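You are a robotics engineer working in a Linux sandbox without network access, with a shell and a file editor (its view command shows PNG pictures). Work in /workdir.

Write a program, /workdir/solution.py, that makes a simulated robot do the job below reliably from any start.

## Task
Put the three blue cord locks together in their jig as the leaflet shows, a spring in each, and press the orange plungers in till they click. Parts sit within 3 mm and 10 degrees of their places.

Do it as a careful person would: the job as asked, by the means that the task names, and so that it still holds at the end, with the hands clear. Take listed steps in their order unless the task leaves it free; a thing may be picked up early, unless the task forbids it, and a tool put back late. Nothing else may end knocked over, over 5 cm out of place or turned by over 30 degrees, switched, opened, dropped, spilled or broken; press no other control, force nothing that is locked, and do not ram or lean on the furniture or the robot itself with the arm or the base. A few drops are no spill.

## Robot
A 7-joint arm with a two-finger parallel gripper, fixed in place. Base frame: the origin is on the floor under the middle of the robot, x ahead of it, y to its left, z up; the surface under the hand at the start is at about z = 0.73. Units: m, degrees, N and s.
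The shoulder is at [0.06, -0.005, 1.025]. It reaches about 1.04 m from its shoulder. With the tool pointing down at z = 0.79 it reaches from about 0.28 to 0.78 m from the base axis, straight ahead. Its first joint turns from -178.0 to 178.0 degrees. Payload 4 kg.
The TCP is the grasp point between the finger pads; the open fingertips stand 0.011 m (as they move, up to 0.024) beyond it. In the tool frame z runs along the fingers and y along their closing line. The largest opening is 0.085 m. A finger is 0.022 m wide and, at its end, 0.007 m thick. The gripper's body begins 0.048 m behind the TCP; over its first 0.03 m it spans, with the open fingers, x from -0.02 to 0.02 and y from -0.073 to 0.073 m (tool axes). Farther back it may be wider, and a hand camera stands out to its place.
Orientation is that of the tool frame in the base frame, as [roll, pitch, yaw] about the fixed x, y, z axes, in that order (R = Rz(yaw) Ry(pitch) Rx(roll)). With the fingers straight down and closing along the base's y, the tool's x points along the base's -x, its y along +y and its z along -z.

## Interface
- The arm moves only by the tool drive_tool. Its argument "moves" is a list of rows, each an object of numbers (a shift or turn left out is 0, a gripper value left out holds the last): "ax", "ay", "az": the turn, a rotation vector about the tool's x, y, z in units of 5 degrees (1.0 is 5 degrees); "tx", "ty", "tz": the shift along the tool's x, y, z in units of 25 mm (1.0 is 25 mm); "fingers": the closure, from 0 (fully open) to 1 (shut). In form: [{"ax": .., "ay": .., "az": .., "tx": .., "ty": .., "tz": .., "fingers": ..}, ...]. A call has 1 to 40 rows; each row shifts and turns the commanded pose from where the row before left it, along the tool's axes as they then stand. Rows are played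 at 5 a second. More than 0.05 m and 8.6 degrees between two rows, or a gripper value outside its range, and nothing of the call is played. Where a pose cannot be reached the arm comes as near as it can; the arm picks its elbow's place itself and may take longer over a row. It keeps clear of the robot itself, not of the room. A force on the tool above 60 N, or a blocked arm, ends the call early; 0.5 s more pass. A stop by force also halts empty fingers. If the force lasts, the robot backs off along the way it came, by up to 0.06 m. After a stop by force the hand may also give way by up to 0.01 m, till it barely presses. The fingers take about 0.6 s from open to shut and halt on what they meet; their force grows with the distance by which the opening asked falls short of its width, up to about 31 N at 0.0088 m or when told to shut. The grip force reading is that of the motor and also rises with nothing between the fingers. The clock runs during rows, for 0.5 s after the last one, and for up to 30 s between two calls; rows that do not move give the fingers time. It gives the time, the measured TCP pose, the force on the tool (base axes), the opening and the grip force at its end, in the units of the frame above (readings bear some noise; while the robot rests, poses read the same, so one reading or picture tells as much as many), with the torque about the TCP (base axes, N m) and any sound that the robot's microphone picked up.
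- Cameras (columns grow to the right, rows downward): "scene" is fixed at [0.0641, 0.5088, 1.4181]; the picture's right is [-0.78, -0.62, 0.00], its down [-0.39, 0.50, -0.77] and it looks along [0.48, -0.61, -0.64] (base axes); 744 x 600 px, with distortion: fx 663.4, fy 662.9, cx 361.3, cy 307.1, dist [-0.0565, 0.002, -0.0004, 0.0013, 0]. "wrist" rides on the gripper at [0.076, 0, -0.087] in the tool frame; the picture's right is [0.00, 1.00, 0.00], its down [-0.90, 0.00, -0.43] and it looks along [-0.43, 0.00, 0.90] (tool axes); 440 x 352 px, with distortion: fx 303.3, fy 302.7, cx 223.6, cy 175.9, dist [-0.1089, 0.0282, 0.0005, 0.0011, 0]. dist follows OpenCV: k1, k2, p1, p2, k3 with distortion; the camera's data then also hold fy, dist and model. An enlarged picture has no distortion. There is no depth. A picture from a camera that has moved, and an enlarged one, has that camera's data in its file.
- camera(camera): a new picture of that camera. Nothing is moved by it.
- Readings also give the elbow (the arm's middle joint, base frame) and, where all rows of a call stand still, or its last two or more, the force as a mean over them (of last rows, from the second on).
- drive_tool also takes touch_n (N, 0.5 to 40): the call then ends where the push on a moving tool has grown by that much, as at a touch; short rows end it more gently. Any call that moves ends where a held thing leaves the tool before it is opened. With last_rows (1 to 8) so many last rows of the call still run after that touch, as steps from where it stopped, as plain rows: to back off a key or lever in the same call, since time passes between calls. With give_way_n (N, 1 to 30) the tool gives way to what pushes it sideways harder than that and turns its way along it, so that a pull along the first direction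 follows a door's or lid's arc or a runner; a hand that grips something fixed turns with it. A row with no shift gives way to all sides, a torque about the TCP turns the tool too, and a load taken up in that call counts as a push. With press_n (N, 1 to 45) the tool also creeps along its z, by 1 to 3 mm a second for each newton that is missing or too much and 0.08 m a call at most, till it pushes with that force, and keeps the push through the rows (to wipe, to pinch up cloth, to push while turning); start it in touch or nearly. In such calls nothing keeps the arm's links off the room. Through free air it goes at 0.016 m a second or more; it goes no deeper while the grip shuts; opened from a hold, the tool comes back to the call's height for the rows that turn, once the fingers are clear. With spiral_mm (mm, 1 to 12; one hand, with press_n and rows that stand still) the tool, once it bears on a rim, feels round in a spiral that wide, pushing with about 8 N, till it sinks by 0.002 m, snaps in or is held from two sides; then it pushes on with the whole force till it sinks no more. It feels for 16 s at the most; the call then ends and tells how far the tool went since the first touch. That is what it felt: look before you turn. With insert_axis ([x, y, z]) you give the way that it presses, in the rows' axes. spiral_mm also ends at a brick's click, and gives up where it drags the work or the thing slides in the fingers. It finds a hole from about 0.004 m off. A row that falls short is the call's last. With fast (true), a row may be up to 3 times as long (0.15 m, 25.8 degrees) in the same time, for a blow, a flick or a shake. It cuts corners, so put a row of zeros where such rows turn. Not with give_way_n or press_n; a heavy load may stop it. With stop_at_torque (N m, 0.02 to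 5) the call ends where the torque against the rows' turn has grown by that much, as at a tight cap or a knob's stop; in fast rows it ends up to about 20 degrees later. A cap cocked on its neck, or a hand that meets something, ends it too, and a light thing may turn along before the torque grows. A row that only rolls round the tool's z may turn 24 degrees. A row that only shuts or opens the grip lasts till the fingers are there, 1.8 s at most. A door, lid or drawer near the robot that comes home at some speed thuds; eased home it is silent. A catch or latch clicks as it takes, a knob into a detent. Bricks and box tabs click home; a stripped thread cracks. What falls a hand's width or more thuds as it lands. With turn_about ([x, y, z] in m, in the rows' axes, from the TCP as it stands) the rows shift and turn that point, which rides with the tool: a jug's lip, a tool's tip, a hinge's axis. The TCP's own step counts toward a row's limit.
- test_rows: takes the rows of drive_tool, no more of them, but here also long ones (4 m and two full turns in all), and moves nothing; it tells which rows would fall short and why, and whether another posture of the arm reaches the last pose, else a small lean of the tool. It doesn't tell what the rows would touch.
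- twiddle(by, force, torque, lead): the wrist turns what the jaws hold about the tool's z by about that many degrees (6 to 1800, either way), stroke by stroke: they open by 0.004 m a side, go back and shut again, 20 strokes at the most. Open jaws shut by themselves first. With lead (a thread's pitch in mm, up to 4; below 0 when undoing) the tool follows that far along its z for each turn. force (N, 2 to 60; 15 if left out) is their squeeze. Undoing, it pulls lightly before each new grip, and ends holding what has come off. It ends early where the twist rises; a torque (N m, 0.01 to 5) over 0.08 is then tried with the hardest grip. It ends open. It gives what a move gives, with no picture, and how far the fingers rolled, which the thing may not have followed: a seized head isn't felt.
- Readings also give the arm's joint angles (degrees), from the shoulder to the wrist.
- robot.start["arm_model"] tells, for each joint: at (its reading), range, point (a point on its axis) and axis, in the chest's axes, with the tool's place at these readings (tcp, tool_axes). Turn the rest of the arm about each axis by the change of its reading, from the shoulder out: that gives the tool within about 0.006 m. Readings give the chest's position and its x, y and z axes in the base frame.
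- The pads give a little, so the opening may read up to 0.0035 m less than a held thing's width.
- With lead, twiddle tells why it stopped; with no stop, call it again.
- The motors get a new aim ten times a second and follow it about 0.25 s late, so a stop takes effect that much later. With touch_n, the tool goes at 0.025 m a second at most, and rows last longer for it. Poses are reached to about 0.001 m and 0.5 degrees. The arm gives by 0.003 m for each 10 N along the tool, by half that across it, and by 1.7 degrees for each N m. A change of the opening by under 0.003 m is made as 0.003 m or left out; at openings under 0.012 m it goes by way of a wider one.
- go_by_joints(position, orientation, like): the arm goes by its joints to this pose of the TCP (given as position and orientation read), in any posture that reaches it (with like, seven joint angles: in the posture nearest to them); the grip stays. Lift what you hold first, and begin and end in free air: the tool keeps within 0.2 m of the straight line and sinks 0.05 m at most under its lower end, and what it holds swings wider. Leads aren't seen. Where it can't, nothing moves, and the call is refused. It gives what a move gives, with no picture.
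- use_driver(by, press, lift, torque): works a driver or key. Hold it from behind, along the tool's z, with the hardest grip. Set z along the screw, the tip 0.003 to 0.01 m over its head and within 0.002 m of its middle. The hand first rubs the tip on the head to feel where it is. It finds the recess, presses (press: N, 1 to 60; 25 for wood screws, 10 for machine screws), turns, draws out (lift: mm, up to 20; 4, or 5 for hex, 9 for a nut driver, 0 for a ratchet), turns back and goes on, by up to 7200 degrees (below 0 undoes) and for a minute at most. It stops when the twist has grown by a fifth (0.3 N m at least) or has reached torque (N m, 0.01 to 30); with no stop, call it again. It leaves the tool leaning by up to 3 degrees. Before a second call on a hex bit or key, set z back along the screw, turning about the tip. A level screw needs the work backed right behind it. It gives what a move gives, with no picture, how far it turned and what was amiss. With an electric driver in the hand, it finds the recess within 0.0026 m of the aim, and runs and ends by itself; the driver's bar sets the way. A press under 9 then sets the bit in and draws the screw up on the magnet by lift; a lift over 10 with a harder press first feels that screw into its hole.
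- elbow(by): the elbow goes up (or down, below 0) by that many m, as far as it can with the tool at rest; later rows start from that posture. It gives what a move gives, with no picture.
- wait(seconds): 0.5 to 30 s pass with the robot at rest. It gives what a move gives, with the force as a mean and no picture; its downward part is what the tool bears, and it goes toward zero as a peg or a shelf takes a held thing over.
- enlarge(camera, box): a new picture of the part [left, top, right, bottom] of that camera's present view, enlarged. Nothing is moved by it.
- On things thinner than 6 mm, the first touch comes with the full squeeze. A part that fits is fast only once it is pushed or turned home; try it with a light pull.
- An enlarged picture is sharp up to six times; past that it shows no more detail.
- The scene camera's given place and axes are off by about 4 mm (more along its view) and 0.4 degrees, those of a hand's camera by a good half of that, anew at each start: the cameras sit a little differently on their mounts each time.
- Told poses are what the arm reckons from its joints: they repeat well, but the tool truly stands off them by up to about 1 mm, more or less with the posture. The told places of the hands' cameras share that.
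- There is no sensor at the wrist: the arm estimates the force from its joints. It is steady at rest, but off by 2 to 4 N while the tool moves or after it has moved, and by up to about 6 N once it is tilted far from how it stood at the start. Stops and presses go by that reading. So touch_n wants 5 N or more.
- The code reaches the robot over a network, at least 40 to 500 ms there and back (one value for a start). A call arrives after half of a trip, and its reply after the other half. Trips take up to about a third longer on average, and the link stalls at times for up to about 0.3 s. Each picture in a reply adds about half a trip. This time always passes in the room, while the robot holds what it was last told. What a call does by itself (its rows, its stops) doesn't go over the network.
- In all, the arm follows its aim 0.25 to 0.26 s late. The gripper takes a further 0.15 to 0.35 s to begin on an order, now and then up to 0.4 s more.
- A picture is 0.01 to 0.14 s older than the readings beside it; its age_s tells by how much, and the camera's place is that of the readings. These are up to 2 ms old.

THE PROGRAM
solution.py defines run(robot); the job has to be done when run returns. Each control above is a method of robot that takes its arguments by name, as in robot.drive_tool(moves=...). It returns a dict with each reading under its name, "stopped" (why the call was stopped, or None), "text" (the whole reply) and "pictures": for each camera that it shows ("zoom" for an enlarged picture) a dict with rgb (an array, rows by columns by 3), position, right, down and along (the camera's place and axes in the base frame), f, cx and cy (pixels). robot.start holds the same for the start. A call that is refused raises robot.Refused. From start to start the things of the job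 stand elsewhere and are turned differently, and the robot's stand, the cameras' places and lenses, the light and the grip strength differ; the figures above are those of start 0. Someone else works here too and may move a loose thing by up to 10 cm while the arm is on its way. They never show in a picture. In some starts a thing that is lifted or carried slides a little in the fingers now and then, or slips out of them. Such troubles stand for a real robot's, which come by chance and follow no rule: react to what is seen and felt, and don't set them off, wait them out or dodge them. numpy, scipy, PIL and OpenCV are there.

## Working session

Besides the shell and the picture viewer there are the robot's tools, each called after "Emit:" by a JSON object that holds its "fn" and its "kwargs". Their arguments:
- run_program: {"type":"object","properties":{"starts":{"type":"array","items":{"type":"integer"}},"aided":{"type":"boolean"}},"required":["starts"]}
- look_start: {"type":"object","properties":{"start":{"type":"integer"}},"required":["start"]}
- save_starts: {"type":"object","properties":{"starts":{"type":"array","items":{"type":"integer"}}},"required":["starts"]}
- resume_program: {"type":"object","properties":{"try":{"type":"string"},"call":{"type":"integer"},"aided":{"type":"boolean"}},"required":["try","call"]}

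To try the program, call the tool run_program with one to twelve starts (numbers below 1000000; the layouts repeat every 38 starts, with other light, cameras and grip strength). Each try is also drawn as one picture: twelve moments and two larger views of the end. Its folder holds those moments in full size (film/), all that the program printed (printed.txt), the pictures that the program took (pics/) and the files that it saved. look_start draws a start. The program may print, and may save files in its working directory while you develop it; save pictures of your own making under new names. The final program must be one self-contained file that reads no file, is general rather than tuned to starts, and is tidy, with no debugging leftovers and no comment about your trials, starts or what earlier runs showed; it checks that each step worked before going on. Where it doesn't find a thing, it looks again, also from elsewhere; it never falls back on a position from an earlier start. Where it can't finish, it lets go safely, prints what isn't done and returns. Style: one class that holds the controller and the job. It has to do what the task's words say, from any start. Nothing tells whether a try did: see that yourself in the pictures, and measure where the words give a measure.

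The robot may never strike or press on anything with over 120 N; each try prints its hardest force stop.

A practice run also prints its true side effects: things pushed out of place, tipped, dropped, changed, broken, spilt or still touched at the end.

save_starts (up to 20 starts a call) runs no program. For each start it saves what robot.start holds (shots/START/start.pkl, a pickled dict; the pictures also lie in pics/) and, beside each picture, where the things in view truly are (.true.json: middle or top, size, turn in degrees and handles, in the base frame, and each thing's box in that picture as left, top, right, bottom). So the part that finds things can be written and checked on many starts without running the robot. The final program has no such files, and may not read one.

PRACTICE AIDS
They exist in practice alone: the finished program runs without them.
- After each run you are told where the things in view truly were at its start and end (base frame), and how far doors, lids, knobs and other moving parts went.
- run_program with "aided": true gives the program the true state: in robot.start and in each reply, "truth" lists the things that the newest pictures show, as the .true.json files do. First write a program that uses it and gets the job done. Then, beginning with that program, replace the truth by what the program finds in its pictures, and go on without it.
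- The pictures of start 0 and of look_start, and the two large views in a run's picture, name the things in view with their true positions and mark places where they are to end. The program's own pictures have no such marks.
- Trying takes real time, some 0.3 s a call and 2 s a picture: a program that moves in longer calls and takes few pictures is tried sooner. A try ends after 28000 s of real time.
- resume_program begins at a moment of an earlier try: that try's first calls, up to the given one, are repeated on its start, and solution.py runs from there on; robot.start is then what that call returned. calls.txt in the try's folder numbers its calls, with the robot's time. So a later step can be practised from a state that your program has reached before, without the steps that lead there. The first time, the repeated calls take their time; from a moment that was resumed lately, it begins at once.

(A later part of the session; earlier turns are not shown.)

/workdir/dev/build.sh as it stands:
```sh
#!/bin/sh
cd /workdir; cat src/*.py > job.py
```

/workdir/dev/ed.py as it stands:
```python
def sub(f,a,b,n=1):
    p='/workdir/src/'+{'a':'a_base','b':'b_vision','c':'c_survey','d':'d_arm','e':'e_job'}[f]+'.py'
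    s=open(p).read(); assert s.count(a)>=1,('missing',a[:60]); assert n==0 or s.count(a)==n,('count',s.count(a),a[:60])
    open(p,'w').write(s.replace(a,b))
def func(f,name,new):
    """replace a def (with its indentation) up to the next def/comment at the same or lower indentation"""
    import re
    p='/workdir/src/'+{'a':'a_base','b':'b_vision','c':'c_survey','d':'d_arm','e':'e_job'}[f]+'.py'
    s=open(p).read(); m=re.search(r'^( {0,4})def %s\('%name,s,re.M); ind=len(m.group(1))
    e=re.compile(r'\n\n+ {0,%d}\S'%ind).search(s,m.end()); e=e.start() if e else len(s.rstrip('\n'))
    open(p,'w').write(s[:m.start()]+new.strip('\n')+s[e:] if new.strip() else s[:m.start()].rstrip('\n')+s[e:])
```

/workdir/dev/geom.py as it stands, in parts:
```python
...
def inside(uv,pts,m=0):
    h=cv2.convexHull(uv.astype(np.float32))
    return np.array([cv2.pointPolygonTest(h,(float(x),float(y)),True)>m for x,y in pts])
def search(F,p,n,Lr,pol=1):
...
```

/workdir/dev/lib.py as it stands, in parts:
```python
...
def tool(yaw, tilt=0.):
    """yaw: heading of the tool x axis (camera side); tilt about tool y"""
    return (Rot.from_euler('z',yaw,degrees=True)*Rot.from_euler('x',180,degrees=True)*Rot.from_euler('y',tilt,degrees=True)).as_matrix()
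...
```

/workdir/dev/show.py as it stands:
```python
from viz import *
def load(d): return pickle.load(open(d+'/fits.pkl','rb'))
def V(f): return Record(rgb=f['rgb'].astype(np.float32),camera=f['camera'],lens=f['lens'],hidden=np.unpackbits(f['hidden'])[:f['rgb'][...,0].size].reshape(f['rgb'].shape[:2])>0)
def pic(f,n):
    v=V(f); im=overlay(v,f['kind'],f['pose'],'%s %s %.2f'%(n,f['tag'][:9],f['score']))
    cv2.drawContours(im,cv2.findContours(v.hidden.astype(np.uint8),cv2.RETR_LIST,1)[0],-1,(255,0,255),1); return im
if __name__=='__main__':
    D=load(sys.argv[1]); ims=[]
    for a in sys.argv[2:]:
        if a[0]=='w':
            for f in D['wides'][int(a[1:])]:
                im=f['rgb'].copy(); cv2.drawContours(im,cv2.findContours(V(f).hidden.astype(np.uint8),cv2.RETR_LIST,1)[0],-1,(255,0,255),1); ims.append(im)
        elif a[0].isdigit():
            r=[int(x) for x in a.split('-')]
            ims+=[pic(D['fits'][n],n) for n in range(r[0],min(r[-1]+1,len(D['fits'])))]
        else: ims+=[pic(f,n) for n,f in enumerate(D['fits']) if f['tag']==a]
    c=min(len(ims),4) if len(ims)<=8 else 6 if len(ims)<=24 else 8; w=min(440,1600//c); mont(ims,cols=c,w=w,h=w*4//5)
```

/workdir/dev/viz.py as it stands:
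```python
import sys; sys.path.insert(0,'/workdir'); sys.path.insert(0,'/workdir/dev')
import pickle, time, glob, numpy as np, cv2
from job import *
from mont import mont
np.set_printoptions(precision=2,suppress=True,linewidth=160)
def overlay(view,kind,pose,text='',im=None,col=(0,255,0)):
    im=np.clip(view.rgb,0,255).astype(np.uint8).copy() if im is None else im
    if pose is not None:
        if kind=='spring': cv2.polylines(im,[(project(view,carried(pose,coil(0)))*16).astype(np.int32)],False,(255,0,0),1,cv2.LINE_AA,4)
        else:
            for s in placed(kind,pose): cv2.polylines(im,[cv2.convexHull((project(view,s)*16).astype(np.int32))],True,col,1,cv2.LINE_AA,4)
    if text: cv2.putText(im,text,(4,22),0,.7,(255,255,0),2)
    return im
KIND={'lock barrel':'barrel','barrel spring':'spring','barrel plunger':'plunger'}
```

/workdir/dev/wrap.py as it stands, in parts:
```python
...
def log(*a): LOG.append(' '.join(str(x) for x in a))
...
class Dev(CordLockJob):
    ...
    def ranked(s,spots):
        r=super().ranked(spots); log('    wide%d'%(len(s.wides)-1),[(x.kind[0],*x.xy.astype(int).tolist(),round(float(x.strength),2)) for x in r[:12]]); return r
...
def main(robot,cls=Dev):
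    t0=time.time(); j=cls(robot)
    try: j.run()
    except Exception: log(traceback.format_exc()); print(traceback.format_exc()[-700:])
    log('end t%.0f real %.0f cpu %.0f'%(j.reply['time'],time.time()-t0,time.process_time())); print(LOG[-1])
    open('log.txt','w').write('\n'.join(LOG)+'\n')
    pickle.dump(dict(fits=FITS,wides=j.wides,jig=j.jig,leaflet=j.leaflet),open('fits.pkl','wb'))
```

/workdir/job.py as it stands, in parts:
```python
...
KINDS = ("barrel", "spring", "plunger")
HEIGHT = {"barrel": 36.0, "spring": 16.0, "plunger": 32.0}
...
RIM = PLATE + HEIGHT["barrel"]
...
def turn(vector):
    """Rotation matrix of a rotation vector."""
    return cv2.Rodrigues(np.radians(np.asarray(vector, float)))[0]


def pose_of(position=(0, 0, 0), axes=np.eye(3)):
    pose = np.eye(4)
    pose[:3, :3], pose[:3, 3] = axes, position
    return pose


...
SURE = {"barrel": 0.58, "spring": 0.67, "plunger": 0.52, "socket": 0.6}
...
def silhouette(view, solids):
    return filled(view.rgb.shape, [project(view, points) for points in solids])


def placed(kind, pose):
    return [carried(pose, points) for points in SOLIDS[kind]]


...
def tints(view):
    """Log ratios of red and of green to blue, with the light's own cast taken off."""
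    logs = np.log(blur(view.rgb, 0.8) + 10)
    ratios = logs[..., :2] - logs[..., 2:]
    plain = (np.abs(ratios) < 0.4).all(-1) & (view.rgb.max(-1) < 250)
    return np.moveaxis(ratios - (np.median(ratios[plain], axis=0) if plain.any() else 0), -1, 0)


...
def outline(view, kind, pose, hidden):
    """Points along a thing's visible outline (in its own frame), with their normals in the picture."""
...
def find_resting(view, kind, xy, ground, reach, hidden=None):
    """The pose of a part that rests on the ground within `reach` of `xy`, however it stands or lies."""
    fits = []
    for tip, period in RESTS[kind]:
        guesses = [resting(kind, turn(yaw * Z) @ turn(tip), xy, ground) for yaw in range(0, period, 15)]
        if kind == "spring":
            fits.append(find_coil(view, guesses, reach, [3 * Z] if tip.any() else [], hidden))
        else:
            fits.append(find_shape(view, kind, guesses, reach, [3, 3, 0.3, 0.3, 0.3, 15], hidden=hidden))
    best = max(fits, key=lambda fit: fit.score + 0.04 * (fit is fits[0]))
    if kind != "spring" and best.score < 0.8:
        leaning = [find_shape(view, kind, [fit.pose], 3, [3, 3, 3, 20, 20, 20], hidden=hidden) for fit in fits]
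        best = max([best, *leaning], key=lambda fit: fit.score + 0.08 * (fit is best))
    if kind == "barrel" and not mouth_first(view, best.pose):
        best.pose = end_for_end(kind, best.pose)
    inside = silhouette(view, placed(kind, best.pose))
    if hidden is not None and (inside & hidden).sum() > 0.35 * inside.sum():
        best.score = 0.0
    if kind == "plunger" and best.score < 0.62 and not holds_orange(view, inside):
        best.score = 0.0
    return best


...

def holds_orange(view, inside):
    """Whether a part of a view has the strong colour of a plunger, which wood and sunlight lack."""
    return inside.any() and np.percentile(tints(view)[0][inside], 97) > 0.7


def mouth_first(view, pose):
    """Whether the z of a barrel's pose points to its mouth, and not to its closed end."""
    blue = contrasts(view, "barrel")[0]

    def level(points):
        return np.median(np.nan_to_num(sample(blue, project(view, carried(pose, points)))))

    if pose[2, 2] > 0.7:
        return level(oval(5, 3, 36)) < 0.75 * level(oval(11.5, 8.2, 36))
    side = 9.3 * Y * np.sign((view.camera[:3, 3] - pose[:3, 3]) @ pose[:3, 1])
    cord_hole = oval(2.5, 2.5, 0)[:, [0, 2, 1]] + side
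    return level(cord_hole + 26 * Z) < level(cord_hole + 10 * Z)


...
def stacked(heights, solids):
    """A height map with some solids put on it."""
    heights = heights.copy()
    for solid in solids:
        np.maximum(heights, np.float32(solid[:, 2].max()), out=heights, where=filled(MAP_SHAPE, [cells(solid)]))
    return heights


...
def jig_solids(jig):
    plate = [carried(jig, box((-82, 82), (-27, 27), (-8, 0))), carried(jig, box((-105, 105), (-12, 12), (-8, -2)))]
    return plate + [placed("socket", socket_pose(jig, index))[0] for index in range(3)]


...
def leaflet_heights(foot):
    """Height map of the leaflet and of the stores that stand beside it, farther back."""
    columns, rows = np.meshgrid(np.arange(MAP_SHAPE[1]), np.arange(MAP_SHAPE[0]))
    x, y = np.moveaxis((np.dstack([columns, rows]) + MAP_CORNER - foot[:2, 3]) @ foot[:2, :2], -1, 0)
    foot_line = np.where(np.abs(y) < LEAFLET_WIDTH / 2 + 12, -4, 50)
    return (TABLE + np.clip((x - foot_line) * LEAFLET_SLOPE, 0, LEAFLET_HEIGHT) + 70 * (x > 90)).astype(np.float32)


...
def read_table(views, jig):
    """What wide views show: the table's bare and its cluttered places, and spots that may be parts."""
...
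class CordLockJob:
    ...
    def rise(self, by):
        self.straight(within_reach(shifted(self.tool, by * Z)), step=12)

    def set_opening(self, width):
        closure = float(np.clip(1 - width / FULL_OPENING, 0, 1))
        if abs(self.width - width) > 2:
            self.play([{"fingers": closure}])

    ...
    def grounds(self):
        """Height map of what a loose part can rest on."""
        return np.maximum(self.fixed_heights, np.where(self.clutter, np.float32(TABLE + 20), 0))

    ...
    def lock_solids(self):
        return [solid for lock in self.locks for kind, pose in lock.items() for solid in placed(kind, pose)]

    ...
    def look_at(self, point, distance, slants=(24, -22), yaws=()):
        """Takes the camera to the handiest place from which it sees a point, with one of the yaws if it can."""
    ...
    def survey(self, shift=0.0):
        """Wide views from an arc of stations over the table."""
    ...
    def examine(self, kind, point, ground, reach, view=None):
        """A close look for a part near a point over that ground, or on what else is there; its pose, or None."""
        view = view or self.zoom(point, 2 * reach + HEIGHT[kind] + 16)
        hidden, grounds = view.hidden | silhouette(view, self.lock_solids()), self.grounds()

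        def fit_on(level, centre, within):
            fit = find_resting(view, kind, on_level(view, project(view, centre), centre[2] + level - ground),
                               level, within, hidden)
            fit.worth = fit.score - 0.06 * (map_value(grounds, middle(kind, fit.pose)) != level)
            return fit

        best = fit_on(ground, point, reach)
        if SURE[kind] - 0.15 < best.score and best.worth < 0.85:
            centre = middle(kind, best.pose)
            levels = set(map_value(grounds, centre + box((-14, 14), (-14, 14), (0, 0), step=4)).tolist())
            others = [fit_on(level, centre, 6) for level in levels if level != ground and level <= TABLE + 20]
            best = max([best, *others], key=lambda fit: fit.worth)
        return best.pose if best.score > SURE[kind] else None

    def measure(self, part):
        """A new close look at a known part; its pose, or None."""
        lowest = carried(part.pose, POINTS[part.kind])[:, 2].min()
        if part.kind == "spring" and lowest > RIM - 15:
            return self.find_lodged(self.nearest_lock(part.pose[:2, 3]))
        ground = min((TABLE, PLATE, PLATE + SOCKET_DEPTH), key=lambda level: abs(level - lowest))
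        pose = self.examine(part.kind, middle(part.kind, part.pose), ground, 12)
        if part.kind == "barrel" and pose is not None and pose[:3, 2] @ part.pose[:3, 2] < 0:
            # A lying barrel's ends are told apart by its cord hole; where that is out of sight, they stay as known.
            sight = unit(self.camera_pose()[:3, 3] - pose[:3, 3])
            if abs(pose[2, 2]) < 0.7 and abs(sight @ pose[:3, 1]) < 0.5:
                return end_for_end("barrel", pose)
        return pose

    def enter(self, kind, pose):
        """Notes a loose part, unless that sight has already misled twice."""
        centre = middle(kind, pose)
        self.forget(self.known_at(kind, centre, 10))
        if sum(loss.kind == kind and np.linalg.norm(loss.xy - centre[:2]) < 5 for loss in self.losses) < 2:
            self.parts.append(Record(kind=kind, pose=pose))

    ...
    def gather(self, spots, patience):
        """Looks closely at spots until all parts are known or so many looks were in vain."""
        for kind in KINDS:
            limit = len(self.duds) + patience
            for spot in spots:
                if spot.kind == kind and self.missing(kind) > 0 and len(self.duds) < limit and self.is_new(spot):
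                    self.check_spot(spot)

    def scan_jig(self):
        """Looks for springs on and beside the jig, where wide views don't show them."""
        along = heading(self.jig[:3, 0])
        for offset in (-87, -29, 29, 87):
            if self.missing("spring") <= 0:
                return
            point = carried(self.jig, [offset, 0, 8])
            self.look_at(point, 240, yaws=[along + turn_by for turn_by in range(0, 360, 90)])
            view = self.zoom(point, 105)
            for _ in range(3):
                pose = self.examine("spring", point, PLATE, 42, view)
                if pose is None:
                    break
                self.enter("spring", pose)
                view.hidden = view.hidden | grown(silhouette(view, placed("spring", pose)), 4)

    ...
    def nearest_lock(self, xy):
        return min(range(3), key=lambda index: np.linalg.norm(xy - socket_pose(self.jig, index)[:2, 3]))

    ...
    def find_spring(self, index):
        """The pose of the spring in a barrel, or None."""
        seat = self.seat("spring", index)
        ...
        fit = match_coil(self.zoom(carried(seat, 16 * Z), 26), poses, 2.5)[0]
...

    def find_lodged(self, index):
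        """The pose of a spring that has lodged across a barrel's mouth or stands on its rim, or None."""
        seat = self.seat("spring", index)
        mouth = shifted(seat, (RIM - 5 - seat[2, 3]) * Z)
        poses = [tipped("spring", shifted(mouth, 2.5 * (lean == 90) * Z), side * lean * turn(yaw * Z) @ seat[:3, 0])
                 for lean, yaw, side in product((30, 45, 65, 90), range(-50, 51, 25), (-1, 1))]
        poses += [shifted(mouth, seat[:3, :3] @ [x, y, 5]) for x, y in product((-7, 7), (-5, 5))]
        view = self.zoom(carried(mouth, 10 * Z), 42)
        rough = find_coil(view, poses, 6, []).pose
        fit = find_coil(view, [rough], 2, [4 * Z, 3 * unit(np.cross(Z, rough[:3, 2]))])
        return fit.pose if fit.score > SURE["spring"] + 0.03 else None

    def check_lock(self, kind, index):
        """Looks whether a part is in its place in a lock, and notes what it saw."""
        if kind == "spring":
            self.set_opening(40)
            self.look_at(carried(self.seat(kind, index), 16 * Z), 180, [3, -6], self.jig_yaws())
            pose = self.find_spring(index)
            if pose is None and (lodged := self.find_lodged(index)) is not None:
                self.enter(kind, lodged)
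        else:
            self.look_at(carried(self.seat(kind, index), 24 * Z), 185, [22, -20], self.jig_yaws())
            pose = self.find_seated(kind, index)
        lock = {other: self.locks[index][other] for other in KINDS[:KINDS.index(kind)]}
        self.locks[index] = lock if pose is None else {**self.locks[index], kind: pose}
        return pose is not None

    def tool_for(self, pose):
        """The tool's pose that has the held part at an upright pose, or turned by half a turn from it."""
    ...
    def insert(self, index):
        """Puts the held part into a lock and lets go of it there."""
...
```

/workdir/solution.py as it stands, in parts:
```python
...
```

View /tmp/m.png

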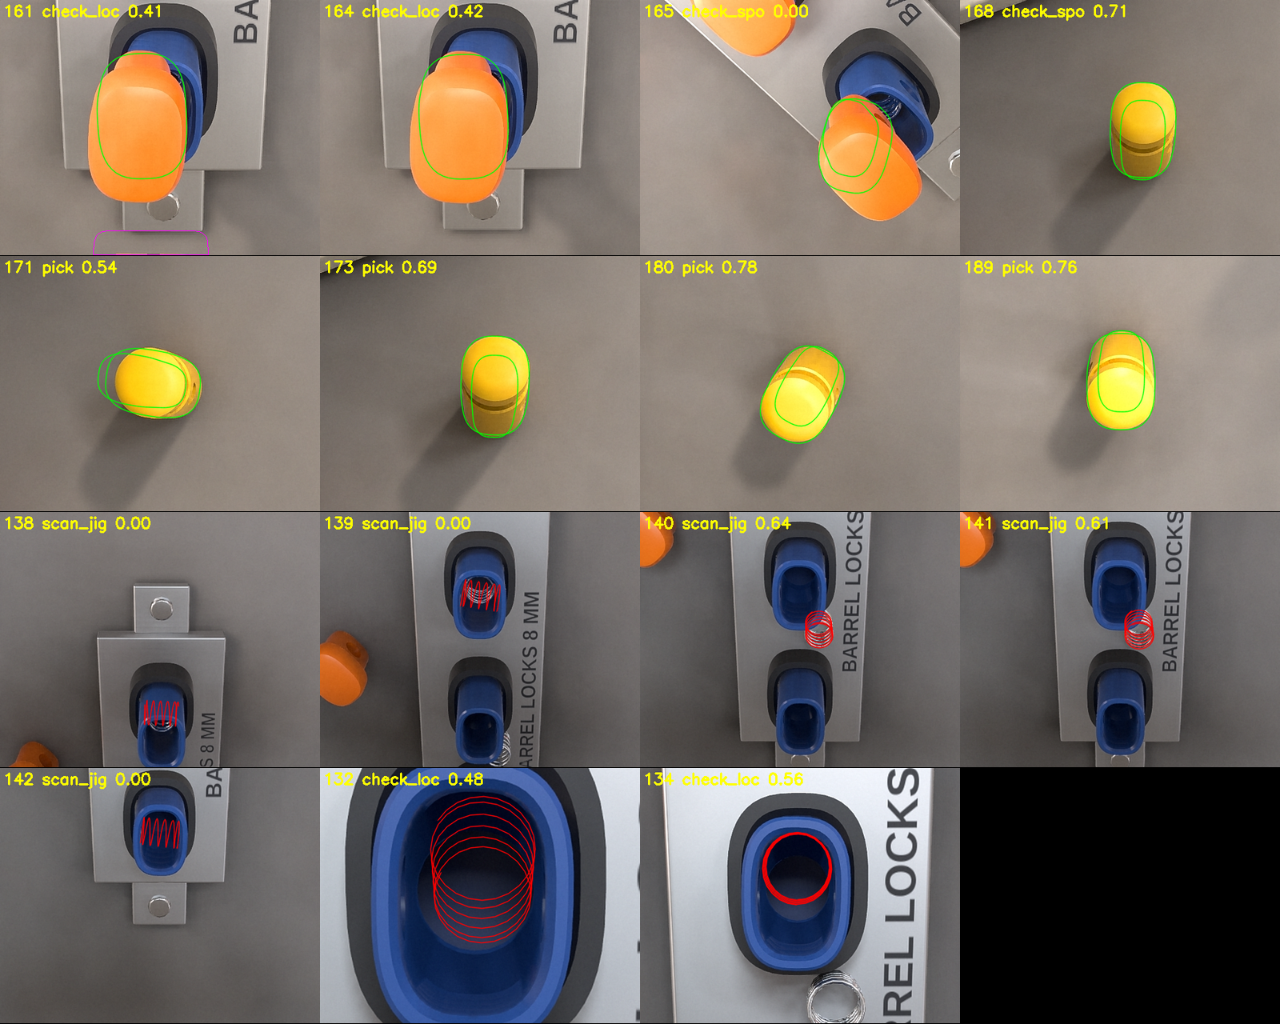

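```bash
cd /workdir; python3 - <<'E'
import sys,glob,json; sys.path.insert(0,'dev')
from show import *
from collections import Counter
names=Counter()
for p in glob.glob('shots/*/pics/*.true.json')[:200]:
    t=json.load(open(p))
    for th in (t if isinstance(t,list) else t.get('things',[])): names[th.get('name')]+=1
print(names)
R=[]
for d in sorted(glob.glob('runs/02[0-9]*')):
    try: D=load(d)
    except Exception: continue
    for n,f in enumerate(D['fits']):
        if f['kind']=='plunger' and f['fn']=='find_resting' and f['score']>.5:
            v=V(f); ins=silhouette(v,placed('plunger',f['pose']))
            red,green=tints(v); m=ins&(red>.7)&(v.rgb[...,0]<240)
            ratio=np.median(green[m]/red[m]) if m.sum()>0.02*ins.sum() else np.nan
            R.append((d[5:],n,f['score'],ratio,m.sum()/ins.sum(),f['pose'][:2,3].round()))
ra=np.array([r[3] for r in R]); print(len(R),np.isnan(ra).sum()); print(np.histogram(ra[~np.isnan(ra)],np.arange(0,1.2,.05))[0])
for r in R:
    if r[3]>.6: print(r[0],r[1],'%.2f ratio %.2f share %.2f'%r[2:5],r[5])
E
```

```text
Counter({'lock barrel': 228, 'barrel spring': 228, 'barrel plunger': 228, 'peg block': 54, 'black buckle clip': 14, 'red buckle socket': 12, 'yellow buckle clip': 10, 'barrel lock leaflet': 8, 'yellow cord toggle': 6, 'box of eyelets': 4, 'green buckle socket': 4})
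1383 30
[  0   0   0   0   0   0   0   0  31 314 623 324  35   0   0   0  26   0   0   0   0   0   0]
020_start41 21 0.95 ratio 0.60 share 0.95 [741. 189.]
020_start43 127 0.95 ratio 0.60 share 0.44 [456. -93.]
020_start50 106 0.95 ratio 0.63 share 0.73 [546. 140.]
021_start13 291 0.95 ratio 0.61 share 0.63 [572.  -8.]
021_start14 98 0.95 ratio 0.60 share 0.42 [602. -30.]
021_start15 122 0.91 ratio 0.60 share 0.70 [711.  66.]
021_start17 294 0.94 ratio 0.60 share 0.97 [ 585. -131.]
021_start7 111 0.94 ratio 0.61 share 0.96 [718. -38.]
021_start7 122 0.92 ratio 0.61 share 0.96 [711.  20.]
021_start7 126 0.95 ratio 0.61 share 0.96 [ 463. -124.]
021_start7 127 0.95 ratio 0.61 share 0.96 [ 462. -125.]
022_start16 149 0.93 ratio 0.61 share 0.45 [ 701. -117.]
022_start19 122 0.94 ratio 0.62 share 0.96 [577. 227.]
022_start19 123 0.94 ratio 0.61 share 0.81 [643.  88.]
022_start19 130 0.95 ratio 0.62 share 0.97 [577. 227.]
022_start19 131 0.95 ratio 0.61 share 0.96 [643.  88.]
022_start19 137 0.94 ratio 0.63 share 0.94 [577. 227.]
022_start19 138 0.94 ratio 0.61 share 0.57 [643.  88.]
022_start19 142 0.94 ratio 0.63 share 0.95 [577. 227.]
022_start19 143 0.92 ratio 0.61 share 0.95 [642.  88.]
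022_start23 24 0.95 ratio 0.60 share 0.61 [ 561. -226.]
023_start19 2 0.94 ratio 0.63 share 0.64 [578. 227.]
024_start13 120 0.95 ratio 0.61 share 0.65 [571.  -8.]
024_start27 21 0.95 ratio 0.60 share 0.81 [623.  61.]
026_start11 134 0.95 ratio 0.61 share 0.83 [567. 241.]
026_start11 135 0.92 ratio 0.61 share 0.62 [567. 241.]
026_start21 150 0.94 ratio 0.61 share 0.94 [575. 193.]
026_start21 151 0.95 ratio 0.62 share 0.96 [575. 193.]
027_start21 171 0.94 ratio 0.62 share 0.96 [575. 193.]
027_start29 132 0.96 ratio 0.61 share 0.55 [ 599. -146.]
027_start6 209 0.95 ratio 0.62 share 0.94 [680. 167.]
027_start6 210 0.95 ratio 0.63 share 0.87 [680. 167.]
028_start36 209 0.55 ratio 0.60 share 0.13 [ 716. -124.]
029_start79 150 0.86 ratio 0.61 share 0.94 [699. -64.]
029_start81 168 0.71 ratio 0.83 share 0.49 [504. 585.]
029_start81 171 0.54 ratio 0.84 share 0.18 [504. 589.]
029_start81 173 0.69 ratio 0.82 share 0.45 [504. 585.]
029_start81 180 0.78 ratio 0.84 share 0.17 [595. 204.]
029_start81 181 0.73 ratio 0.84 share 0.27 [595. 203.]
029_start81 188 0.73 ratio 0.83 share 0.15 [623. 137.]
029_start81 189 0.76 ratio 0.82 share 0.10 [620. 141.]
029_start81 196 0.75 ratio 0.83 share 0.11 [624. 136.]
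029_start81 197 0.75 ratio 0.83 share 0.14 [621. 140.]
029_start81 204 0.73 ratio 0.83 share 0.18 [623. 137.]
029_start81 205 0.74 ratio 0.84 share 0.27 [620. 141.]
029_start81 209 0.75 ratio 0.84 share 0.26 [621. 141.]
029_start81 210 0.79 ratio 0.83 share 0.10 [621. 142.]
029_start81 211 0.74 ratio 0.83 share 0.18 [620. 141.]
029_start81 218 0.76 ratio 0.82 share 0.06 [620. 142.]
029_start81 219 0.72 ratio 0.85 share 0.37 [621. 140.]
029_start81 226 0.76 ratio 0.82 share 0.07 [622. 136.]
029_start81 227 0.75 ratio 0.82 share 0.11 [619. 140.]
029_start81 234 0.76 ratio 0.82 share 0.06 [623. 136.]
029_start81 235 0.74 ratio 0.83 share 0.20 [620. 140.]
029_start81 242 0.73 ratio 0.85 share 0.32 [621. 145.]
029_start81 243 0.75 ratio 0.83 share 0.17 [620. 140.]
029_start81 250 0.72 ratio 0.84 share 0.28 [620. 142.]
029_start81 251 0.73 ratio 0.84 share 0.26 [621. 140.]
029_start81 258 0.75 ratio 0.83 share 0.09 [623. 136.]
029_start81 259 0.75 ratio 0.83 share 0.21 [619. 140.]
029_start91 39 0.94 ratio 0.61 share 0.65 [712.  65.]
```

```bash
cd /workdir; python3 - <<'E'
import sys; sys.path.insert(0,'dev')
from ed import *
sub('b','''best.score < 0.62 and not holds_orange(view, inside):''','''not plunger_coloured(view, inside, best.score):''')
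s=open('src/b_vision.py').read()
a=s.index('def holds_orange'); b=s.index('def mouth_first')
s=s[:a]+'''def plunger_coloured(view, inside, score):
    """Whether a part of a view is orange and not yellow, or else bleached but with a well fitting outline."""
    red, green = tints(view)
    vivid = inside & (red > 0.7) & (view.rgb[..., 0] < 240)
    if vivid.sum() > 0.02 * inside.sum():
        return np.median(green[vivid] / red[vivid]) < 0.73
    return score > 0.62


'''+s[b:]
open('src/b_vision.py','w').write(s)
sub('e','''        hidden, grounds = view.hidden | silhouette(view, self.lock_solids()), self.grounds()
''','''        hidden, grounds = view.hidden | silhouette(view, self.lock_solids() if ground < RIM else []), self.grounds()
''')
sub('e','''        if SURE[kind] - 0.15 < best.score and best.worth < 0.85:''','''        if SURE[kind] - 0.15 < best.score and best.worth < 0.85 and ground < RIM:''')
sub('e','''        if part.kind == "spring" and lowest > RIM - 15:
            return self.find_lodged(self.nearest_lock(part.pose[:2, 3]))
''','''        if lowest > RIM - 15:
            return self.find_lodged(part.kind, self.nearest_lock(part.pose[:2, 3]))
''')
sub('e','''    def find_lodged(self, index):
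        """The pose of a spring that has lodged across a barrel's mouth or stands on its rim, or None."""
        seat = self.seat("spring", index)
''','''    def find_lodged(self, kind, index):
        """The pose of a part that has lodged across a barrel's mouth or rests on its rim, or None."""
        seat = self.seat(kind, index)
        if kind != "spring":
            return self.examine(kind, np.array([*seat[:2, 3], RIM + HEIGHT[kind] / 2]), RIM, 14)
''')
sub('e','''            pose = self.find_spring(index)
            if pose is None and (lodged := self.find_lodged(index)) is not None:
                self.enter(kind, lodged)
''','''            pose = self.find_spring(index)
''')
sub('e','''        lock = {other: self.locks[index][other] for other in KINDS[:KINDS.index(kind)]}
        self.locks[index] = lock if pose is None else {**self.locks[index], kind: pose}
''','''        lock = {other: self.locks[index][other] for other in KINDS[:KINDS.index(kind)]}
        self.locks[index] = lock if pose is None else {**self.locks[index], kind: pose}
        if pose is None and lock and (lodged := self.find_lodged(kind, index)) is not None:
            self.enter(kind, lodged)
''')
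sub('e','''        for offset in (-87, -29, 29, 87):
''','''        for slants, offset in product(((24, -22), (-22, 3)), (-87, -29, 29, 87)):
''')
sub('e','''self.look_at(point, 240, yaws=[along + turn_by for turn_by in range(0, 360, 90)])''','''self.look_at(point, 240, slants, along + np.arange(0, 360, 90))''')
E
dev/build.sh; awk 'length>120' job.py; grep -n "find_lodged\|lock_solids\|def hide_known" job.py; grep -n "lodged\|holds_orange" dev/wrap.py; grep -n "DROP" runs/029_start81/printed.txt; grep -c . runs/029_start81/calls.txt; grep -n '"fingers": 1.0' runs/029_start81/calls.txt | head -0; sed -n 1,3p runs/029_start81/calls.txt | cut -c1-200
```

```text
927:        return cv2.dilate(stacked(self.grounds(), solids + self.lock_solids()), disc(spare))
1000:    def lock_solids(self):
1003:    def hide_known(self, view):
1004:        solids = self.lock_solids() + ([] if self.leaflet is None else [leaflet_solid(self.leaflet)])
1095:        hidden, grounds = view.hidden | silhouette(view, self.lock_solids() if ground < RIM else []), self.grounds()
1115:            return self.find_lodged(part.kind, self.nearest_lock(part.pose[:2, 3]))
1460:    def find_lodged(self, kind, index):
1485:        if pose is None and lock and (lodged := self.find_lodged(kind, index)) is not None:
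2:DROP barrel 1 [-30.2  40.1] 782
5:DROP spring 1 [-14.3  -6.4] 794
8:DROP plunger 2 [ 4.5 -5.3] 808
873
1 3.1 s go_by_joints
2 7.0 s drive_tool
3 7.1 s enlarge
```

Emit:
{"fn": "run_program", "kwargs": {"starts": [81,83]}}

```text
start 81: the program ran to its end; ended at 952 s after 640 calls; force stops 0; side effects: none; picture: runs/030_start81/film.png
truly, at the start (base frame, m): lock barrel middle [0.723, -0.098, 0.748], turned 76.0 degrees; barrel spring middle [0.621, -0.224, 0.738], turned 120.0 degrees; lock barrel middle [0.635, 0.174, 0.748], turned -54.0 degrees; barrel spring middle [0.721, 0.033, 0.738], turned 101.0 degrees; lock barrel middle [0.597, 0.088, 0.748], turned 144.0 degrees; barrel spring middle [0.744, -0.206, 0.738], turned -38.0 degrees; barrel plunger middle [0.456, -0.093, 0.746], turned -18.0 degrees; barrel plunger middle [0.618, -0.083, 0.746], turned -78.0 degrees; barrel plunger middle [0.608, -0.159, 0.746], turned -130.0 degrees; peg block middle [0.528, -0.02, 0.739], turned -90.0 degrees
truly, at the end (base frame, m): lock barrel middle [0.658, -0.074, 0.756], turned 90.0 degrees; lock barrel middle [0.658, -0.02, 0.756], turned -90.0 degrees; lock barrel middle [0.658, 0.035, 0.756], turned 90.0 degrees; barrel plunger middle [0.658, 0.035, 0.773], turned 90.0 degrees; barrel plunger middle [0.658, -0.074, 0.773], turned -91.0 degrees; barrel plunger middle [0.658, -0.02, 0.773], turned -90.0 degrees; peg block middle [0.528, -0.02, 0.739], turned -90.0 degrees; barrel lock leaflet middle [0.893, 0.074, 0.863], turned -94.0 degrees; red buckle socket middle [0.633, 0.398, 0.736], turned -82.0 degrees
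DROP barrel 1 [-30.2  40.1] 782
Setback: the barrel left the fingers
Setback: the barrel left the fingers
DROP spring 1 [-14.3  -6.4] 794
Setback: the spring left the fingers
Setback: the spring left the fingers
Setback: the spring left the fingers
DROP plunger 2 [ 4.5 -5.3] 808
Setback: the plunger left the fingers
All three cord locks are together.
end t952 real 689 cpu 83

start 83: the program ran to its end; ended at 890 s after 562 calls; force stops 0; side effects: none; picture: runs/030_start83/film.png
truly, at the start (base frame, m): lock barrel middle [0.589, 0.036, 0.748], turned 44.0 degrees; barrel spring middle [0.502, -0.152, 0.738], turned -176.0 degrees; lock barrel middle [0.454, -0.022, 0.748], turned 125.0 degrees; barrel spring middle [0.7, -0.175, 0.738], turned -35.0 degrees; lock barrel middle [0.572, 0.168, 0.748], turned 107.0 degrees; barrel spring middle [0.706, -0.109, 0.738], turned -18.0 degrees; barrel plunger middle [0.711, 0.02, 0.746], turned 65.0 degrees; barrel plunger middle [0.718, -0.038, 0.746], turned 131.0 degrees; barrel plunger middle [0.463, -0.124, 0.746], turned 124.0 degrees; peg block middle [0.528, -0.02, 0.739], turned -90.0 degrees
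truly, at the end (base frame, m): lock barrel middle [0.658, 0.035, 0.756], turned -90.0 degrees; lock barrel middle [0.658, -0.075, 0.756], turned 90.0 degrees; lock barrel middle [0.658, -0.02, 0.756], turned 90.0 degrees; barrel plunger middle [0.658, -0.02, 0.773], turned 91.0 degrees; barrel plunger middle [0.658, -0.075, 0.773], turned 89.0 degrees; barrel plunger middle [0.658, 0.035, 0.773], turned -89.0 degrees; peg block middle [0.528, -0.02, 0.739], turned -90.0 degrees; barrel lock leaflet middle [0.901, 0.064, 0.863], turned -83.0 degrees; red buckle socket middle [0.633, 0.398, 0.736], turned -82.0 degrees; box of d rings middle [0.968, -0.232, 0.83], turned -87.0 degrees; box of cord ends middle [0.968, -0.232, 0.79], turned -92.0 degrees; box of barrels middle [0.968, -0.232, 0.75], turned -90.0 degrees
DROP barrel 0 [-8.6  0.5] 786
Setback: the barrel left the fingers
Setback: a spring is not where it was
DROP spring 1 [-2.4 12.4] 818
Setback: the spring left the fingers
DROP plunger 2 [ 0.4 17.5] 811
Setback: the plunger left the fingers
All three cord locks are together.
end t890 real 632 cpu 70
```

```bash
cd /workdir; awk '/DROP plunger/{f=1} f' runs/030_start81/log.txt | grep -v 'measure_grip' | cut -c1-150 | head -16; echo; awk '/DROP spring/{f=1} f' runs/030_start83/log.txt | grep -v 'measure_grip' | cut -c1-150 | head -36
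```

```text
  DROP plunger 2 [ 4.5 -5.3] 808
t789 recover
t789 check_lock plunger 2
    #175 check_lock seated plunger 0.13 [655.8  36.5 757.5] ax[-0.0, -0.0, 1.0] h90
    #176 check_lock plunger 0.00 [651.4  26.  774. ] ax[0.0, -0.0, 1.0] h171
t791 search_near plunger[663.6  29.3]
    wide25 [('p', 762, 3, 0.78), ('s', 413, 59, 0.68), ('s', 409, 18, 0.61), ('s', 410, -47, 0.51), ('s', 411, -63, 0.46), ('s', 548, -83, 0.32), ('s'
t796 check_spot plunger[762.   3.]
    #177 check_spot plunger 0.92 [768.9 -14.8 736.4] ax[-0.22, 0.97, 0.14] h-167
   plan_grasp plunger [763.3  10.3 736.7] yaw/tilt [-77.3  30. ] w 26 gap 6 direct False rest 0 cost 8.7
t800 pick plunger[765.4   0.6 738.6]
    wide26 [('p', 762, 5, 0.81), ('s', 548, -81, 0.4), ('s', 682, 68, 0.16), ('s', 527, 26, 0.45)]
    #178 pick plunger 0.90 [768.8 -14.7 736.5] ax[-0.21, 0.97, 0.14] h-168
    #179 pick plunger 0.89 [768.8 -14.7 736.5] ax[-0.21, 0.97, 0.14] h-168
   plan_grasp plunger [763.8   8.6 737.8] yaw/tilt [-77.9  30. ] w 26 gap 6 direct False rest 0 cost 8.7
t826 put_down 0.0

  DROP spring 1 [-2.4 12.4] 818
t391 recover
t391 check_lock spring 1
    #100 check_lock spring 0.59 [657.5 -20.4 741.6] ax[-0.0, 0.37, 0.93] h153
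    #101 check_lock spring 0.59 [657.5 -15.3 774. ] ax[0.0, 0.0, 1.0] h-29
    #102 check_lock spring 0.59 [657.5 -15.3 774. ] ax[0.0, 0.0, 1.0] h-29
t395 search_near spring[655.2  -6.7]
    wide11 [('p', 710, 21, 0.72), ('p', 463, -125, 0.85), ('p', 718, -37, 0.69), ('s', 407, 56, 0.61), ('s', 635, -150, 0.4), ('s', 409, -7, 0.46), ('
t401 check_spot spring[407.  56.]
    #103 check_spot spring 0.36 [395.5  64.  736. ] ax[1.0, -0.0, 0.0] h101
t406 check_spot spring[ 635. -150.]
    #104 check_spot spring 0.87 [ 633.  -149.9  736. ] ax[0.87, 0.5, 0.0] h120
t411 scan_jig
   plan_grasp spring [ 641.7 -144.9  739. ] yaw/tilt [30. 45.] w 12 gap 8 direct False rest 10 cost 8.9
   plan_grasp spring [ 501.5 -151.7  737. ] yaw/tilt [90.  0.] w 12 gap 8 direct True rest 0 cost 0.3
t411 pick spring[ 501.5 -151.7  738. ]
    wide12 [('s', 501, -152, 0.91), ('p', 462, -124, 0.74), ('s', 634, -146, 0.36), ('s', 506, -83, 0.38), ('s', 388, -87, 0.26), ('s', 363, -57, 0.23
t417 check_spot spring[506. -83.]
    #105 check_spot spring 0.39 [492.9 -71.4 736. ] ax[1.0, -0.0, 0.0] h90
    #106 pick spring 0.91 [ 501.7 -151.5  730. ] ax[0.0, 0.0, 1.0] h-150
    #107 pick spring 0.94 [ 501.2 -152.   730. ] ax[0.0, 0.0, 1.0] h180
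   plan_grasp spring [ 501.2 -152.   737. ] yaw/tilt [90.  0.] w 12 gap 8 direct True rest 0 cost 0.3
t435 insert 1
    #109 insert seated barrel 0.80 [657.7 -19.9 738.1] ax[-0.0, -0.0, 1.0] h91
   lower_into (True, 'foot-seat', array([-0.1,  0.2, 27.1]), 'F', array([ 1.8, -0.4, -0.8]))
t451 check_lock spring 1
    #111 check_lock spring 0.91 [657.5 -19.3 741. ] ax[0.0, 0.0, 1.0] h31
   plan_grasp spring [ 641.7 -144.9  739. ] yaw/tilt [30. 45.] w 12 gap 8 direct False rest 10 cost 8.9
t454 pick spring[ 639.9 -145.9  736. ]
    wide13 [('p', 719, -35, 0.9), ('p', 461, -124, 0.77), ('p', 702, 14, 0.64), ('s', 637, -142, 0.48), ('s', 546, -83, 0.3), ('s', 527, 28, 0.48), ('
    #112 pick spring 0.86 [ 633.5 -149.1  736. ] ax[0.87, 0.5, 0.0] h120
    #113 pick spring 0.86 [ 632.9 -149.2  736. ] ax[0.87, 0.5, 0.0] h120
   plan_grasp spring [ 641.6 -144.2  739. ] yaw/tilt [30. 45.] w 12 gap 8 direct False rest 10 cost 8.7
t487 put_down 10.0
    wide14 [('s', 506, -350, 0.61), ('s', 659, -347, 0.26), ('s', 512, -406, 0.3), ('s', 415, -240, 0.23), ('s', 391, -275, 0.3), ('s', 486, -433, 0.2
   plan_grasp spring [ 597.1 -160.1  737.8] yaw/tilt [0. 0.] w 12 gap 8 direct True rest 0 cost 0.3
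```

```bash
cd /workdir; cat dev/exp_drag.py; sed -n 30,80p dev/wrap.py; grep -n " 76[0-9]\.[0-9] s" runs/029_start81/calls.txt | head -20;  grep -n " 60[5-9]\.[0-9] s" runs/029_start83/calls.txt
```

```text
import sys
sys.path.insert(0,'/workdir/dev')
from wrap import *
import pickle
class Exp(Dev):
    def begin(s):
        D=pickle.load(open('/workdir/runs/022_start19/fits.pkl','rb'))
        s.jig,s.leaflet=D['jig'],D['leaflet']; s.fixed_heights=stacked(leaflet_heights(s.leaflet),jig_solids(s.jig))
        s.mount=pose_of([2.6,1.1,-2.6],turn([-.17,.15,.03]))
        for i in range(3):
            s.locks[i]['barrel']=s.seat('barrel',i)
            if i<2: s.locks[i]['spring']=s.seat('spring',i)
        s.take_stock(s.survey(),4)
    def next_action(s):
        return None if 'spring' in s.locks[2] else super().next_action()
def run(robot):
    robot.start['pictures']['wrist']=robot.camera(camera='wrist')['pictures']['wrist']
    main(robot,Exp)
    def take_readings(s,r):
        super().take_readings(r); CUR[0]=s; s.reply=r
        known=('time','position','orientation','contact_force','wrist_torque','width','grip_force','joint angles','elbow','joints allow','chest','mean force')
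        ex=[l for l in r['text'].split('\n') if not l.startswith(known)]
        if ex or r['stopped']: log('      t%.0f'%r['time'],s.tool[:3,3],'F',s.force,'w%.1f'%s.width,r['stopped'],str(ex)[:200])
    def ranked(s,spots):
        r=super().ranked(spots); log('    wide%d'%(len(s.wides)-1),[(x.kind[0],*x.xy.astype(int).tolist(),round(float(x.strength),2)) for x in r[:12]]); return r
_rt=job.read_table
def _read_table(views,jig):
    Dev.wides.append([dict(rgb=v.rgb.astype(np.uint8),camera=v.camera,lens=v.lens,hidden=np.packbits(v.hidden)) for v in views]); return _rt(views,jig)
job.read_table=_read_table
def trace(name,after=None):
    f=getattr(Dev,name)
    def g(s,*a,**k):
        old=TAG[0]; TAG[0]=name
        if after is None: log('t%.0f'%s.reply['time'],name,*[x.kind+str(middle(x.kind,x.pose) if hasattr(x,'pose') else x.xy) if hasattr(x,'kind') else x for x in a if isinstance(x,(int,float,str)) or hasattr(x,'kind')])
        try: r=f(s,*a,**k)
        except Exception as e:
            if not getattr(e,'seen',0): log('  !!',name,repr(e)[:200],s.tool[:3,3],s.joints); e.seen=1
            raise
        finally: TAG[0]=old
        if after: log('  ',name,after(s,r,*a))
        return r
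    setattr(Dev,name,g)
for n in 'survey scan_jig search_near pick put_down insert check_lock press recover check_spot look_again unfold drag let_go'.split(): trace(n)
trace('calibrate',lambda s,r,*a:(r,s.jig is not None and pstr(s.jig),s.mount[:3,3],np.round(Rotation.from_matrix(s.mount[:3,:3]).as_rotvec(degrees=True),2).tolist(),'leaflet',pstr(s.leaflet)))
trace('plan_grasp',lambda s,r,p:r and '%s %s yaw/tilt %s w %d gap %d direct %s rest %d cost %.1f'%(p.kind,carried(r.tool,24*Z),np.array(yaw_and_tilt(r.tool)),r.width,r.gap,r.direct,r.rest,r.cost))
trace('measure_grip',lambda s,r:(r,pstr(s.held.grip),'w%.1f'%s.width))
trace('lower_into',lambda s,r,seat:(r,'foot-seat',s.held_pose()[:3,3]-seat[:3,3],'F',s.force))
def main(robot,cls=Dev):
    t0=time.time(); j=cls(robot)
    try: j.run()
    except Exception: log(traceback.format_exc()); print(traceback.format_exc()[-700:])
    log('end t%.0f real %.0f cpu %.0f'%(j.reply['time'],time.time()-t0,time.process_time())); print(LOG[-1])
    open('log.txt','w').write('\n'.join(LOG)+'\n')
    pickle.dump(dict(fits=FITS,wides=j.wides,jig=j.jig,leaflet=j.leaflet),open('fits.pkl','wb'))
513:513 762.2 s drive_tool
514:514 763.3 s drive_tool
515:515 764.5 s drive_tool
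516:516 765.8 s drive_tool
517:517 767.4 s drive_tool
518:518 767.6 s enlarge
519:519 769.4 s drive_tool
369:369 605.5 s drive_tool
370:370 607.0 s drive_tool
371:371 608.6 s drive_tool
```

```bash
cd /workdir; grep -h "calibrate (True" runs/029_start81/log.txt runs/029_start83/log.txt | cut -c1-200; cat > dev/exp_state.py <<'E'
import sys
sys.path.insert(0,'/workdir/dev')
from wrap import *
import pickle,re
class Exp(Dev):
    def begin(s):
        run='029_start81' if abs(s.tool[1,3]-29)<15 else '029_start83'
        D=pickle.load(open('/workdir/runs/%s/fits.pkl'%run,'rb'))
        l=[l for l in open('/workdir/runs/%s/log.txt'%run) if 'calibrate (True' in l][0]
        m=re.search(r'array\((\[.*?\])\), (\[.*?\])',l); s.mount=pose_of(eval(m[1]),turn(eval(m[2])))
        s.jig,s.leaflet=D['jig'],D['leaflet']; s.fixed_heights=stacked(leaflet_heights(s.leaflet),jig_solids(s.jig))
        kind='plunger' if run.endswith('81') else 'spring'; xy=s.tool[:2,3].copy()
        for i in range(3):
            s.locks[i]['barrel']=s.seat('barrel',i)
            if kind=='plunger' or i<1: s.locks[i]['spring']=s.seat('spring',i)
            if kind=='plunger' and i<2: s.locks[i]['plunger']=s.seat('plunger',i)
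        s.rise(40); s.set_opening(85)
        t=read_table(s.survey(),s.jig); s.clutter,s.bare=t.clutter,t.bare
        s.gather(s.ranked(t.spots),1) if kind=='spring' else 0
        s.last_seen.append(Record(kind=kind,xy=xy))
def run(robot):
    robot.start['pictures']['wrist']=robot.camera(camera='wrist')['pictures']['wrist']
    main(robot,Exp)
E
cp dev/exp_state.py solution.py
```

```text
   calibrate (True, '[658.4 -18.9 738. ] ax[0.0, 0.0, 1.0] h90', array([ 2. ,  0.3, -1.7]), [0.17, -0.11, -0.1], 'leaflet', '[801.3  82.3 730. ] ax[0.0, 0.0, 1.0] h-4')
   calibrate (True, '[657.2 -19.5 738. ] ax[0.0, 0.0, 1.0] h90', array([ 0.4,  1.8, -0.2]), [-0.03, -0.0, 0.03], 'leaflet', '[808.3  52.2 730. ] ax[0.0, 0.0, 1.0] h6')
```

Emit:
{"fn": "resume_program", "kwargs": {"try": "029_start81", "call": 516}}

```text
start 81: the program ran to its end; ended at 891 s after 100 calls; force stops 0; side effects: none; picture: runs/031_start81/film.png
truly, at the start (base frame, m): lock barrel middle [0.723, -0.098, 0.748], turned 76.0 degrees; barrel spring middle [0.621, -0.224, 0.738], turned 120.0 degrees; lock barrel middle [0.635, 0.174, 0.748], turned -54.0 degrees; barrel spring middle [0.721, 0.033, 0.738], turned 101.0 degrees; lock barrel middle [0.597, 0.088, 0.748], turned 144.0 degrees; barrel spring middle [0.744, -0.206, 0.738], turned -38.0 degrees; barrel plunger middle [0.456, -0.093, 0.746], turned -18.0 degrees; barrel plunger middle [0.618, -0.083, 0.746], turned -78.0 degrees; barrel plunger middle [0.608, -0.159, 0.746], turned -130.0 degrees; peg block middle [0.528, -0.02, 0.739], turned -90.0 degrees
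truly, at the end (base frame, m): lock barrel middle [0.658, -0.075, 0.756], turned 90.0 degrees; lock barrel middle [0.658, 0.035, 0.756], turned -90.0 degrees; lock barrel middle [0.658, -0.02, 0.756], turned 90.0 degrees; barrel plunger middle [0.658, 0.035, 0.773], turned -89.0 degrees; barrel plunger middle [0.658, -0.075, 0.773], turned -90.0 degrees; barrel plunger middle [0.658, -0.02, 0.773], turned -91.0 degrees; peg block middle [0.528, -0.02, 0.739], turned -90.0 degrees; barrel lock leaflet middle [0.893, 0.074, 0.863], turned -94.0 degrees; red buckle socket middle [0.633, 0.398, 0.736], turned -82.0 degrees; box of d rings middle [0.968, -0.232, 0.83], turned -87.0 degrees
All three cord locks are together.
end t891 real 99 cpu 7
```

Emit:
{"fn": "resume_program", "kwargs": {"try": "029_start83", "call": 370}}

```text
start 83: the program ran to its end; ended at 1062 s after 298 calls; force stops 0; side effects: none; picture: runs/032_start83/film.png
truly, at the start (base frame, m): lock barrel middle [0.589, 0.036, 0.748], turned 44.0 degrees; barrel spring middle [0.502, -0.152, 0.738], turned -176.0 degrees; lock barrel middle [0.454, -0.022, 0.748], turned 125.0 degrees; barrel spring middle [0.7, -0.175, 0.738], turned -35.0 degrees; lock barrel middle [0.572, 0.168, 0.748], turned 107.0 degrees; barrel spring middle [0.706, -0.109, 0.738], turned -18.0 degrees; barrel plunger middle [0.711, 0.02, 0.746], turned 65.0 degrees; barrel plunger middle [0.718, -0.038, 0.746], turned 131.0 degrees; barrel plunger middle [0.463, -0.124, 0.746], turned 124.0 degrees; peg block middle [0.528, -0.02, 0.739], turned -90.0 degrees
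truly, at the end (base frame, m): lock barrel middle [0.658, 0.035, 0.756], turned 89.0 degrees; lock barrel middle [0.659, -0.075, 0.756], turned 90.0 degrees; lock barrel middle [0.659, -0.02, 0.756], turned 90.0 degrees; barrel plunger middle [0.658, 0.035, 0.773], turned -91.0 degrees; barrel plunger middle [0.659, -0.075, 0.773], turned 90.0 degrees; barrel plunger middle [0.659, -0.02, 0.773], turned 90.0 degrees; peg block middle [0.528, -0.02, 0.739], turned -90.0 degrees; barrel lock leaflet middle [0.901, 0.064, 0.863], turned -83.0 degrees; red buckle socket middle [0.633, 0.398, 0.736], turned -82.0 degrees; box of d rings middle [0.968, -0.232, 0.83], turned -87.0 degrees; box of cord ends middle [0.968, -0.232, 0.79], turned -92.0 degrees; box of barrels middle [0.968, -0.232, 0.75], turned -90.0 degrees
All three cord locks are together.
end t1062 real 289 cpu 31
```

```bash
cd /workdir; grep -v 'measure_grip\|wide' runs/031_start81/log.txt | cut -c1-140 | sed -n 1,16p; echo; awk '/scan_jig/{f=1} f' runs/032_start83/log.txt | grep -v 'measure_grip\|wide' | cut -c1-140 | head -30
```

```text
t769 survey
t792 check_lock plunger 2
    #0 check_lock seated plunger 0.39 [662.6  32.4 757.5] ax[-0.0, -0.0, 1.0] h92
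    #1 check_lock plunger 0.95 [663.1  29.6 774. ] ax[-0.0, 0.0, 1.0] h86
   plan_grasp plunger [663.1  29.7 796. ] yaw/tilt [266.2   0. ] w 19 gap 8 direct True rest 0 cost 0.3
t802 pick plunger[663.1  29.7 790. ]
t805 check_spot plunger[682.  48.]
    #2 check_spot plunger 0.65 [673.9  43.5 738. ] ax[0.0, -0.0, 1.0] h91
    #3 check_spot plunger 0.00 [676.   46.2 730. ] ax[0.0, -0.0, 1.0] h91
    #4 check_spot plunger 0.75 [667.8  34.4 751.1] ax[0.1, 0.21, 0.97] h87
    #5 pick plunger 0.95 [663.4  29.8 774. ] ax[0.0, 0.0, 1.0] h86
    #6 pick plunger 0.95 [663.5  29.7 774. ] ax[-0.0, 0.0, 1.0] h86
   plan_grasp plunger [663.5  29.7 796. ] yaw/tilt [266.3   0. ] w 19 gap 8 direct True rest 0 cost 0.3
t819 insert 2
    #10 insert seated barrel 0.92 [658.6  35.6 738.1] ax[-0.0, 0.0, 1.0] h89
      t831 [658.9  35.2 804.4] F [-2.   0.7  1.7] w18.7 stopped in row 13: the force on the tool changed by as much as was asked; the comman

t682 scan_jig
    #11 scan_jig spring 0.00 [649.6 -66.7 744. ] ax[0.99, -0.1, 0.0] h84
    #12 scan_jig spring 0.00 [649.6 -65.4 744. ] ax[0.99, -0.16, 0.0] h81
    #13 scan_jig spring 0.65 [649.3   4.6 738. ] ax[0.0, 0.0, 1.0] h-60
    #14 scan_jig spring 0.62 [649.7  -0.4 750. ] ax[0.0, 0.0, 1.0] h-60
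    #15 scan_jig spring 0.00 [648.7  41.3 744. ] ax[0.99, -0.1, 0.0] h84
    #16 scan_jig spring 0.00 [649.7 -83.7 744. ] ax[0.99, -0.1, 0.0] h-96
    #17 scan_jig spring 0.00 [649.4 -27.1 744. ] ax[0.99, -0.16, 0.0] h-99
    #18 scan_jig spring 0.84 [649.8   3.6 738. ] ax[0.0, 0.0, 1.0] h150
    #19 scan_jig spring 0.79 [650.1   8.8 750. ] ax[0.0, 0.0, 1.0] h180
    #20 scan_jig spring 0.00 [649.3 -35.5 744. ] ax[0.99, -0.16, 0.0] h-99
   plan_grasp spring [649.8   7.6 751.2] yaw/tilt [-90.   0.] w 12 gap 4 direct False rest 0 cost 12.2
t706 pick spring[649.8   3.6 746. ]
    #21 pick spring 0.81 [649.4   4.7 738. ] ax[0.0, 0.0, 1.0] h-30
    #22 pick spring 0.79 [647.    0.8 750. ] ax[0.0, 0.0, 1.0] h-60
    #23 pick spring 0.71 [649.4   4.9 738. ] ax[0.0, 0.0, 1.0] h-30
    #24 pick spring 0.67 [649.3   0.  750. ] ax[0.0, 0.0, 1.0] h0
   plan_grasp spring [649.4   4.9 751.2] yaw/tilt [-75.   0.] w 12 gap 4 direct False rest 0 cost 11.9
t730 put_down 0.0
   plan_grasp spring [597.2 120.5 737. ] yaw/tilt [-75.   0.] w 12 gap 8 direct True rest 0 cost 0.2
t742 pick spring[597.2 120.5 738. ]
    #27 pick spring 0.94 [597.3 120.  730. ] ax[0.0, 0.0, 1.0] h-30
    #28 pick spring 0.93 [597.4 119.5 730. ] ax[0.0, 0.0, 1.0] h0
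   plan_grasp spring [597.4 119.5 737. ] yaw/tilt [-75.   0.] w 12 gap 8 direct True rest 0 cost 0.2
t760 insert 1
    #30 insert seated barrel 0.85 [657.4 -18.7 738.1] ax[0.0, 0.0, 1.0] h89
   lower_into (True, 'foot-seat', array([ 0.3,  0.7, 28.4]), 'F', array([ 0.8, -0.7,  0.6]))
t775 check_lock spring 1
    #32 check_lock spring 0.93 [657.4 -18.8 741. ] ax[0.0, 0.0, 1.0] h-150
   plan_grasp spring [ 500.9 -151.3  737. ] yaw/tilt [-75.   0.] w 12 gap 8 direct True rest 0 cost 0.2
```

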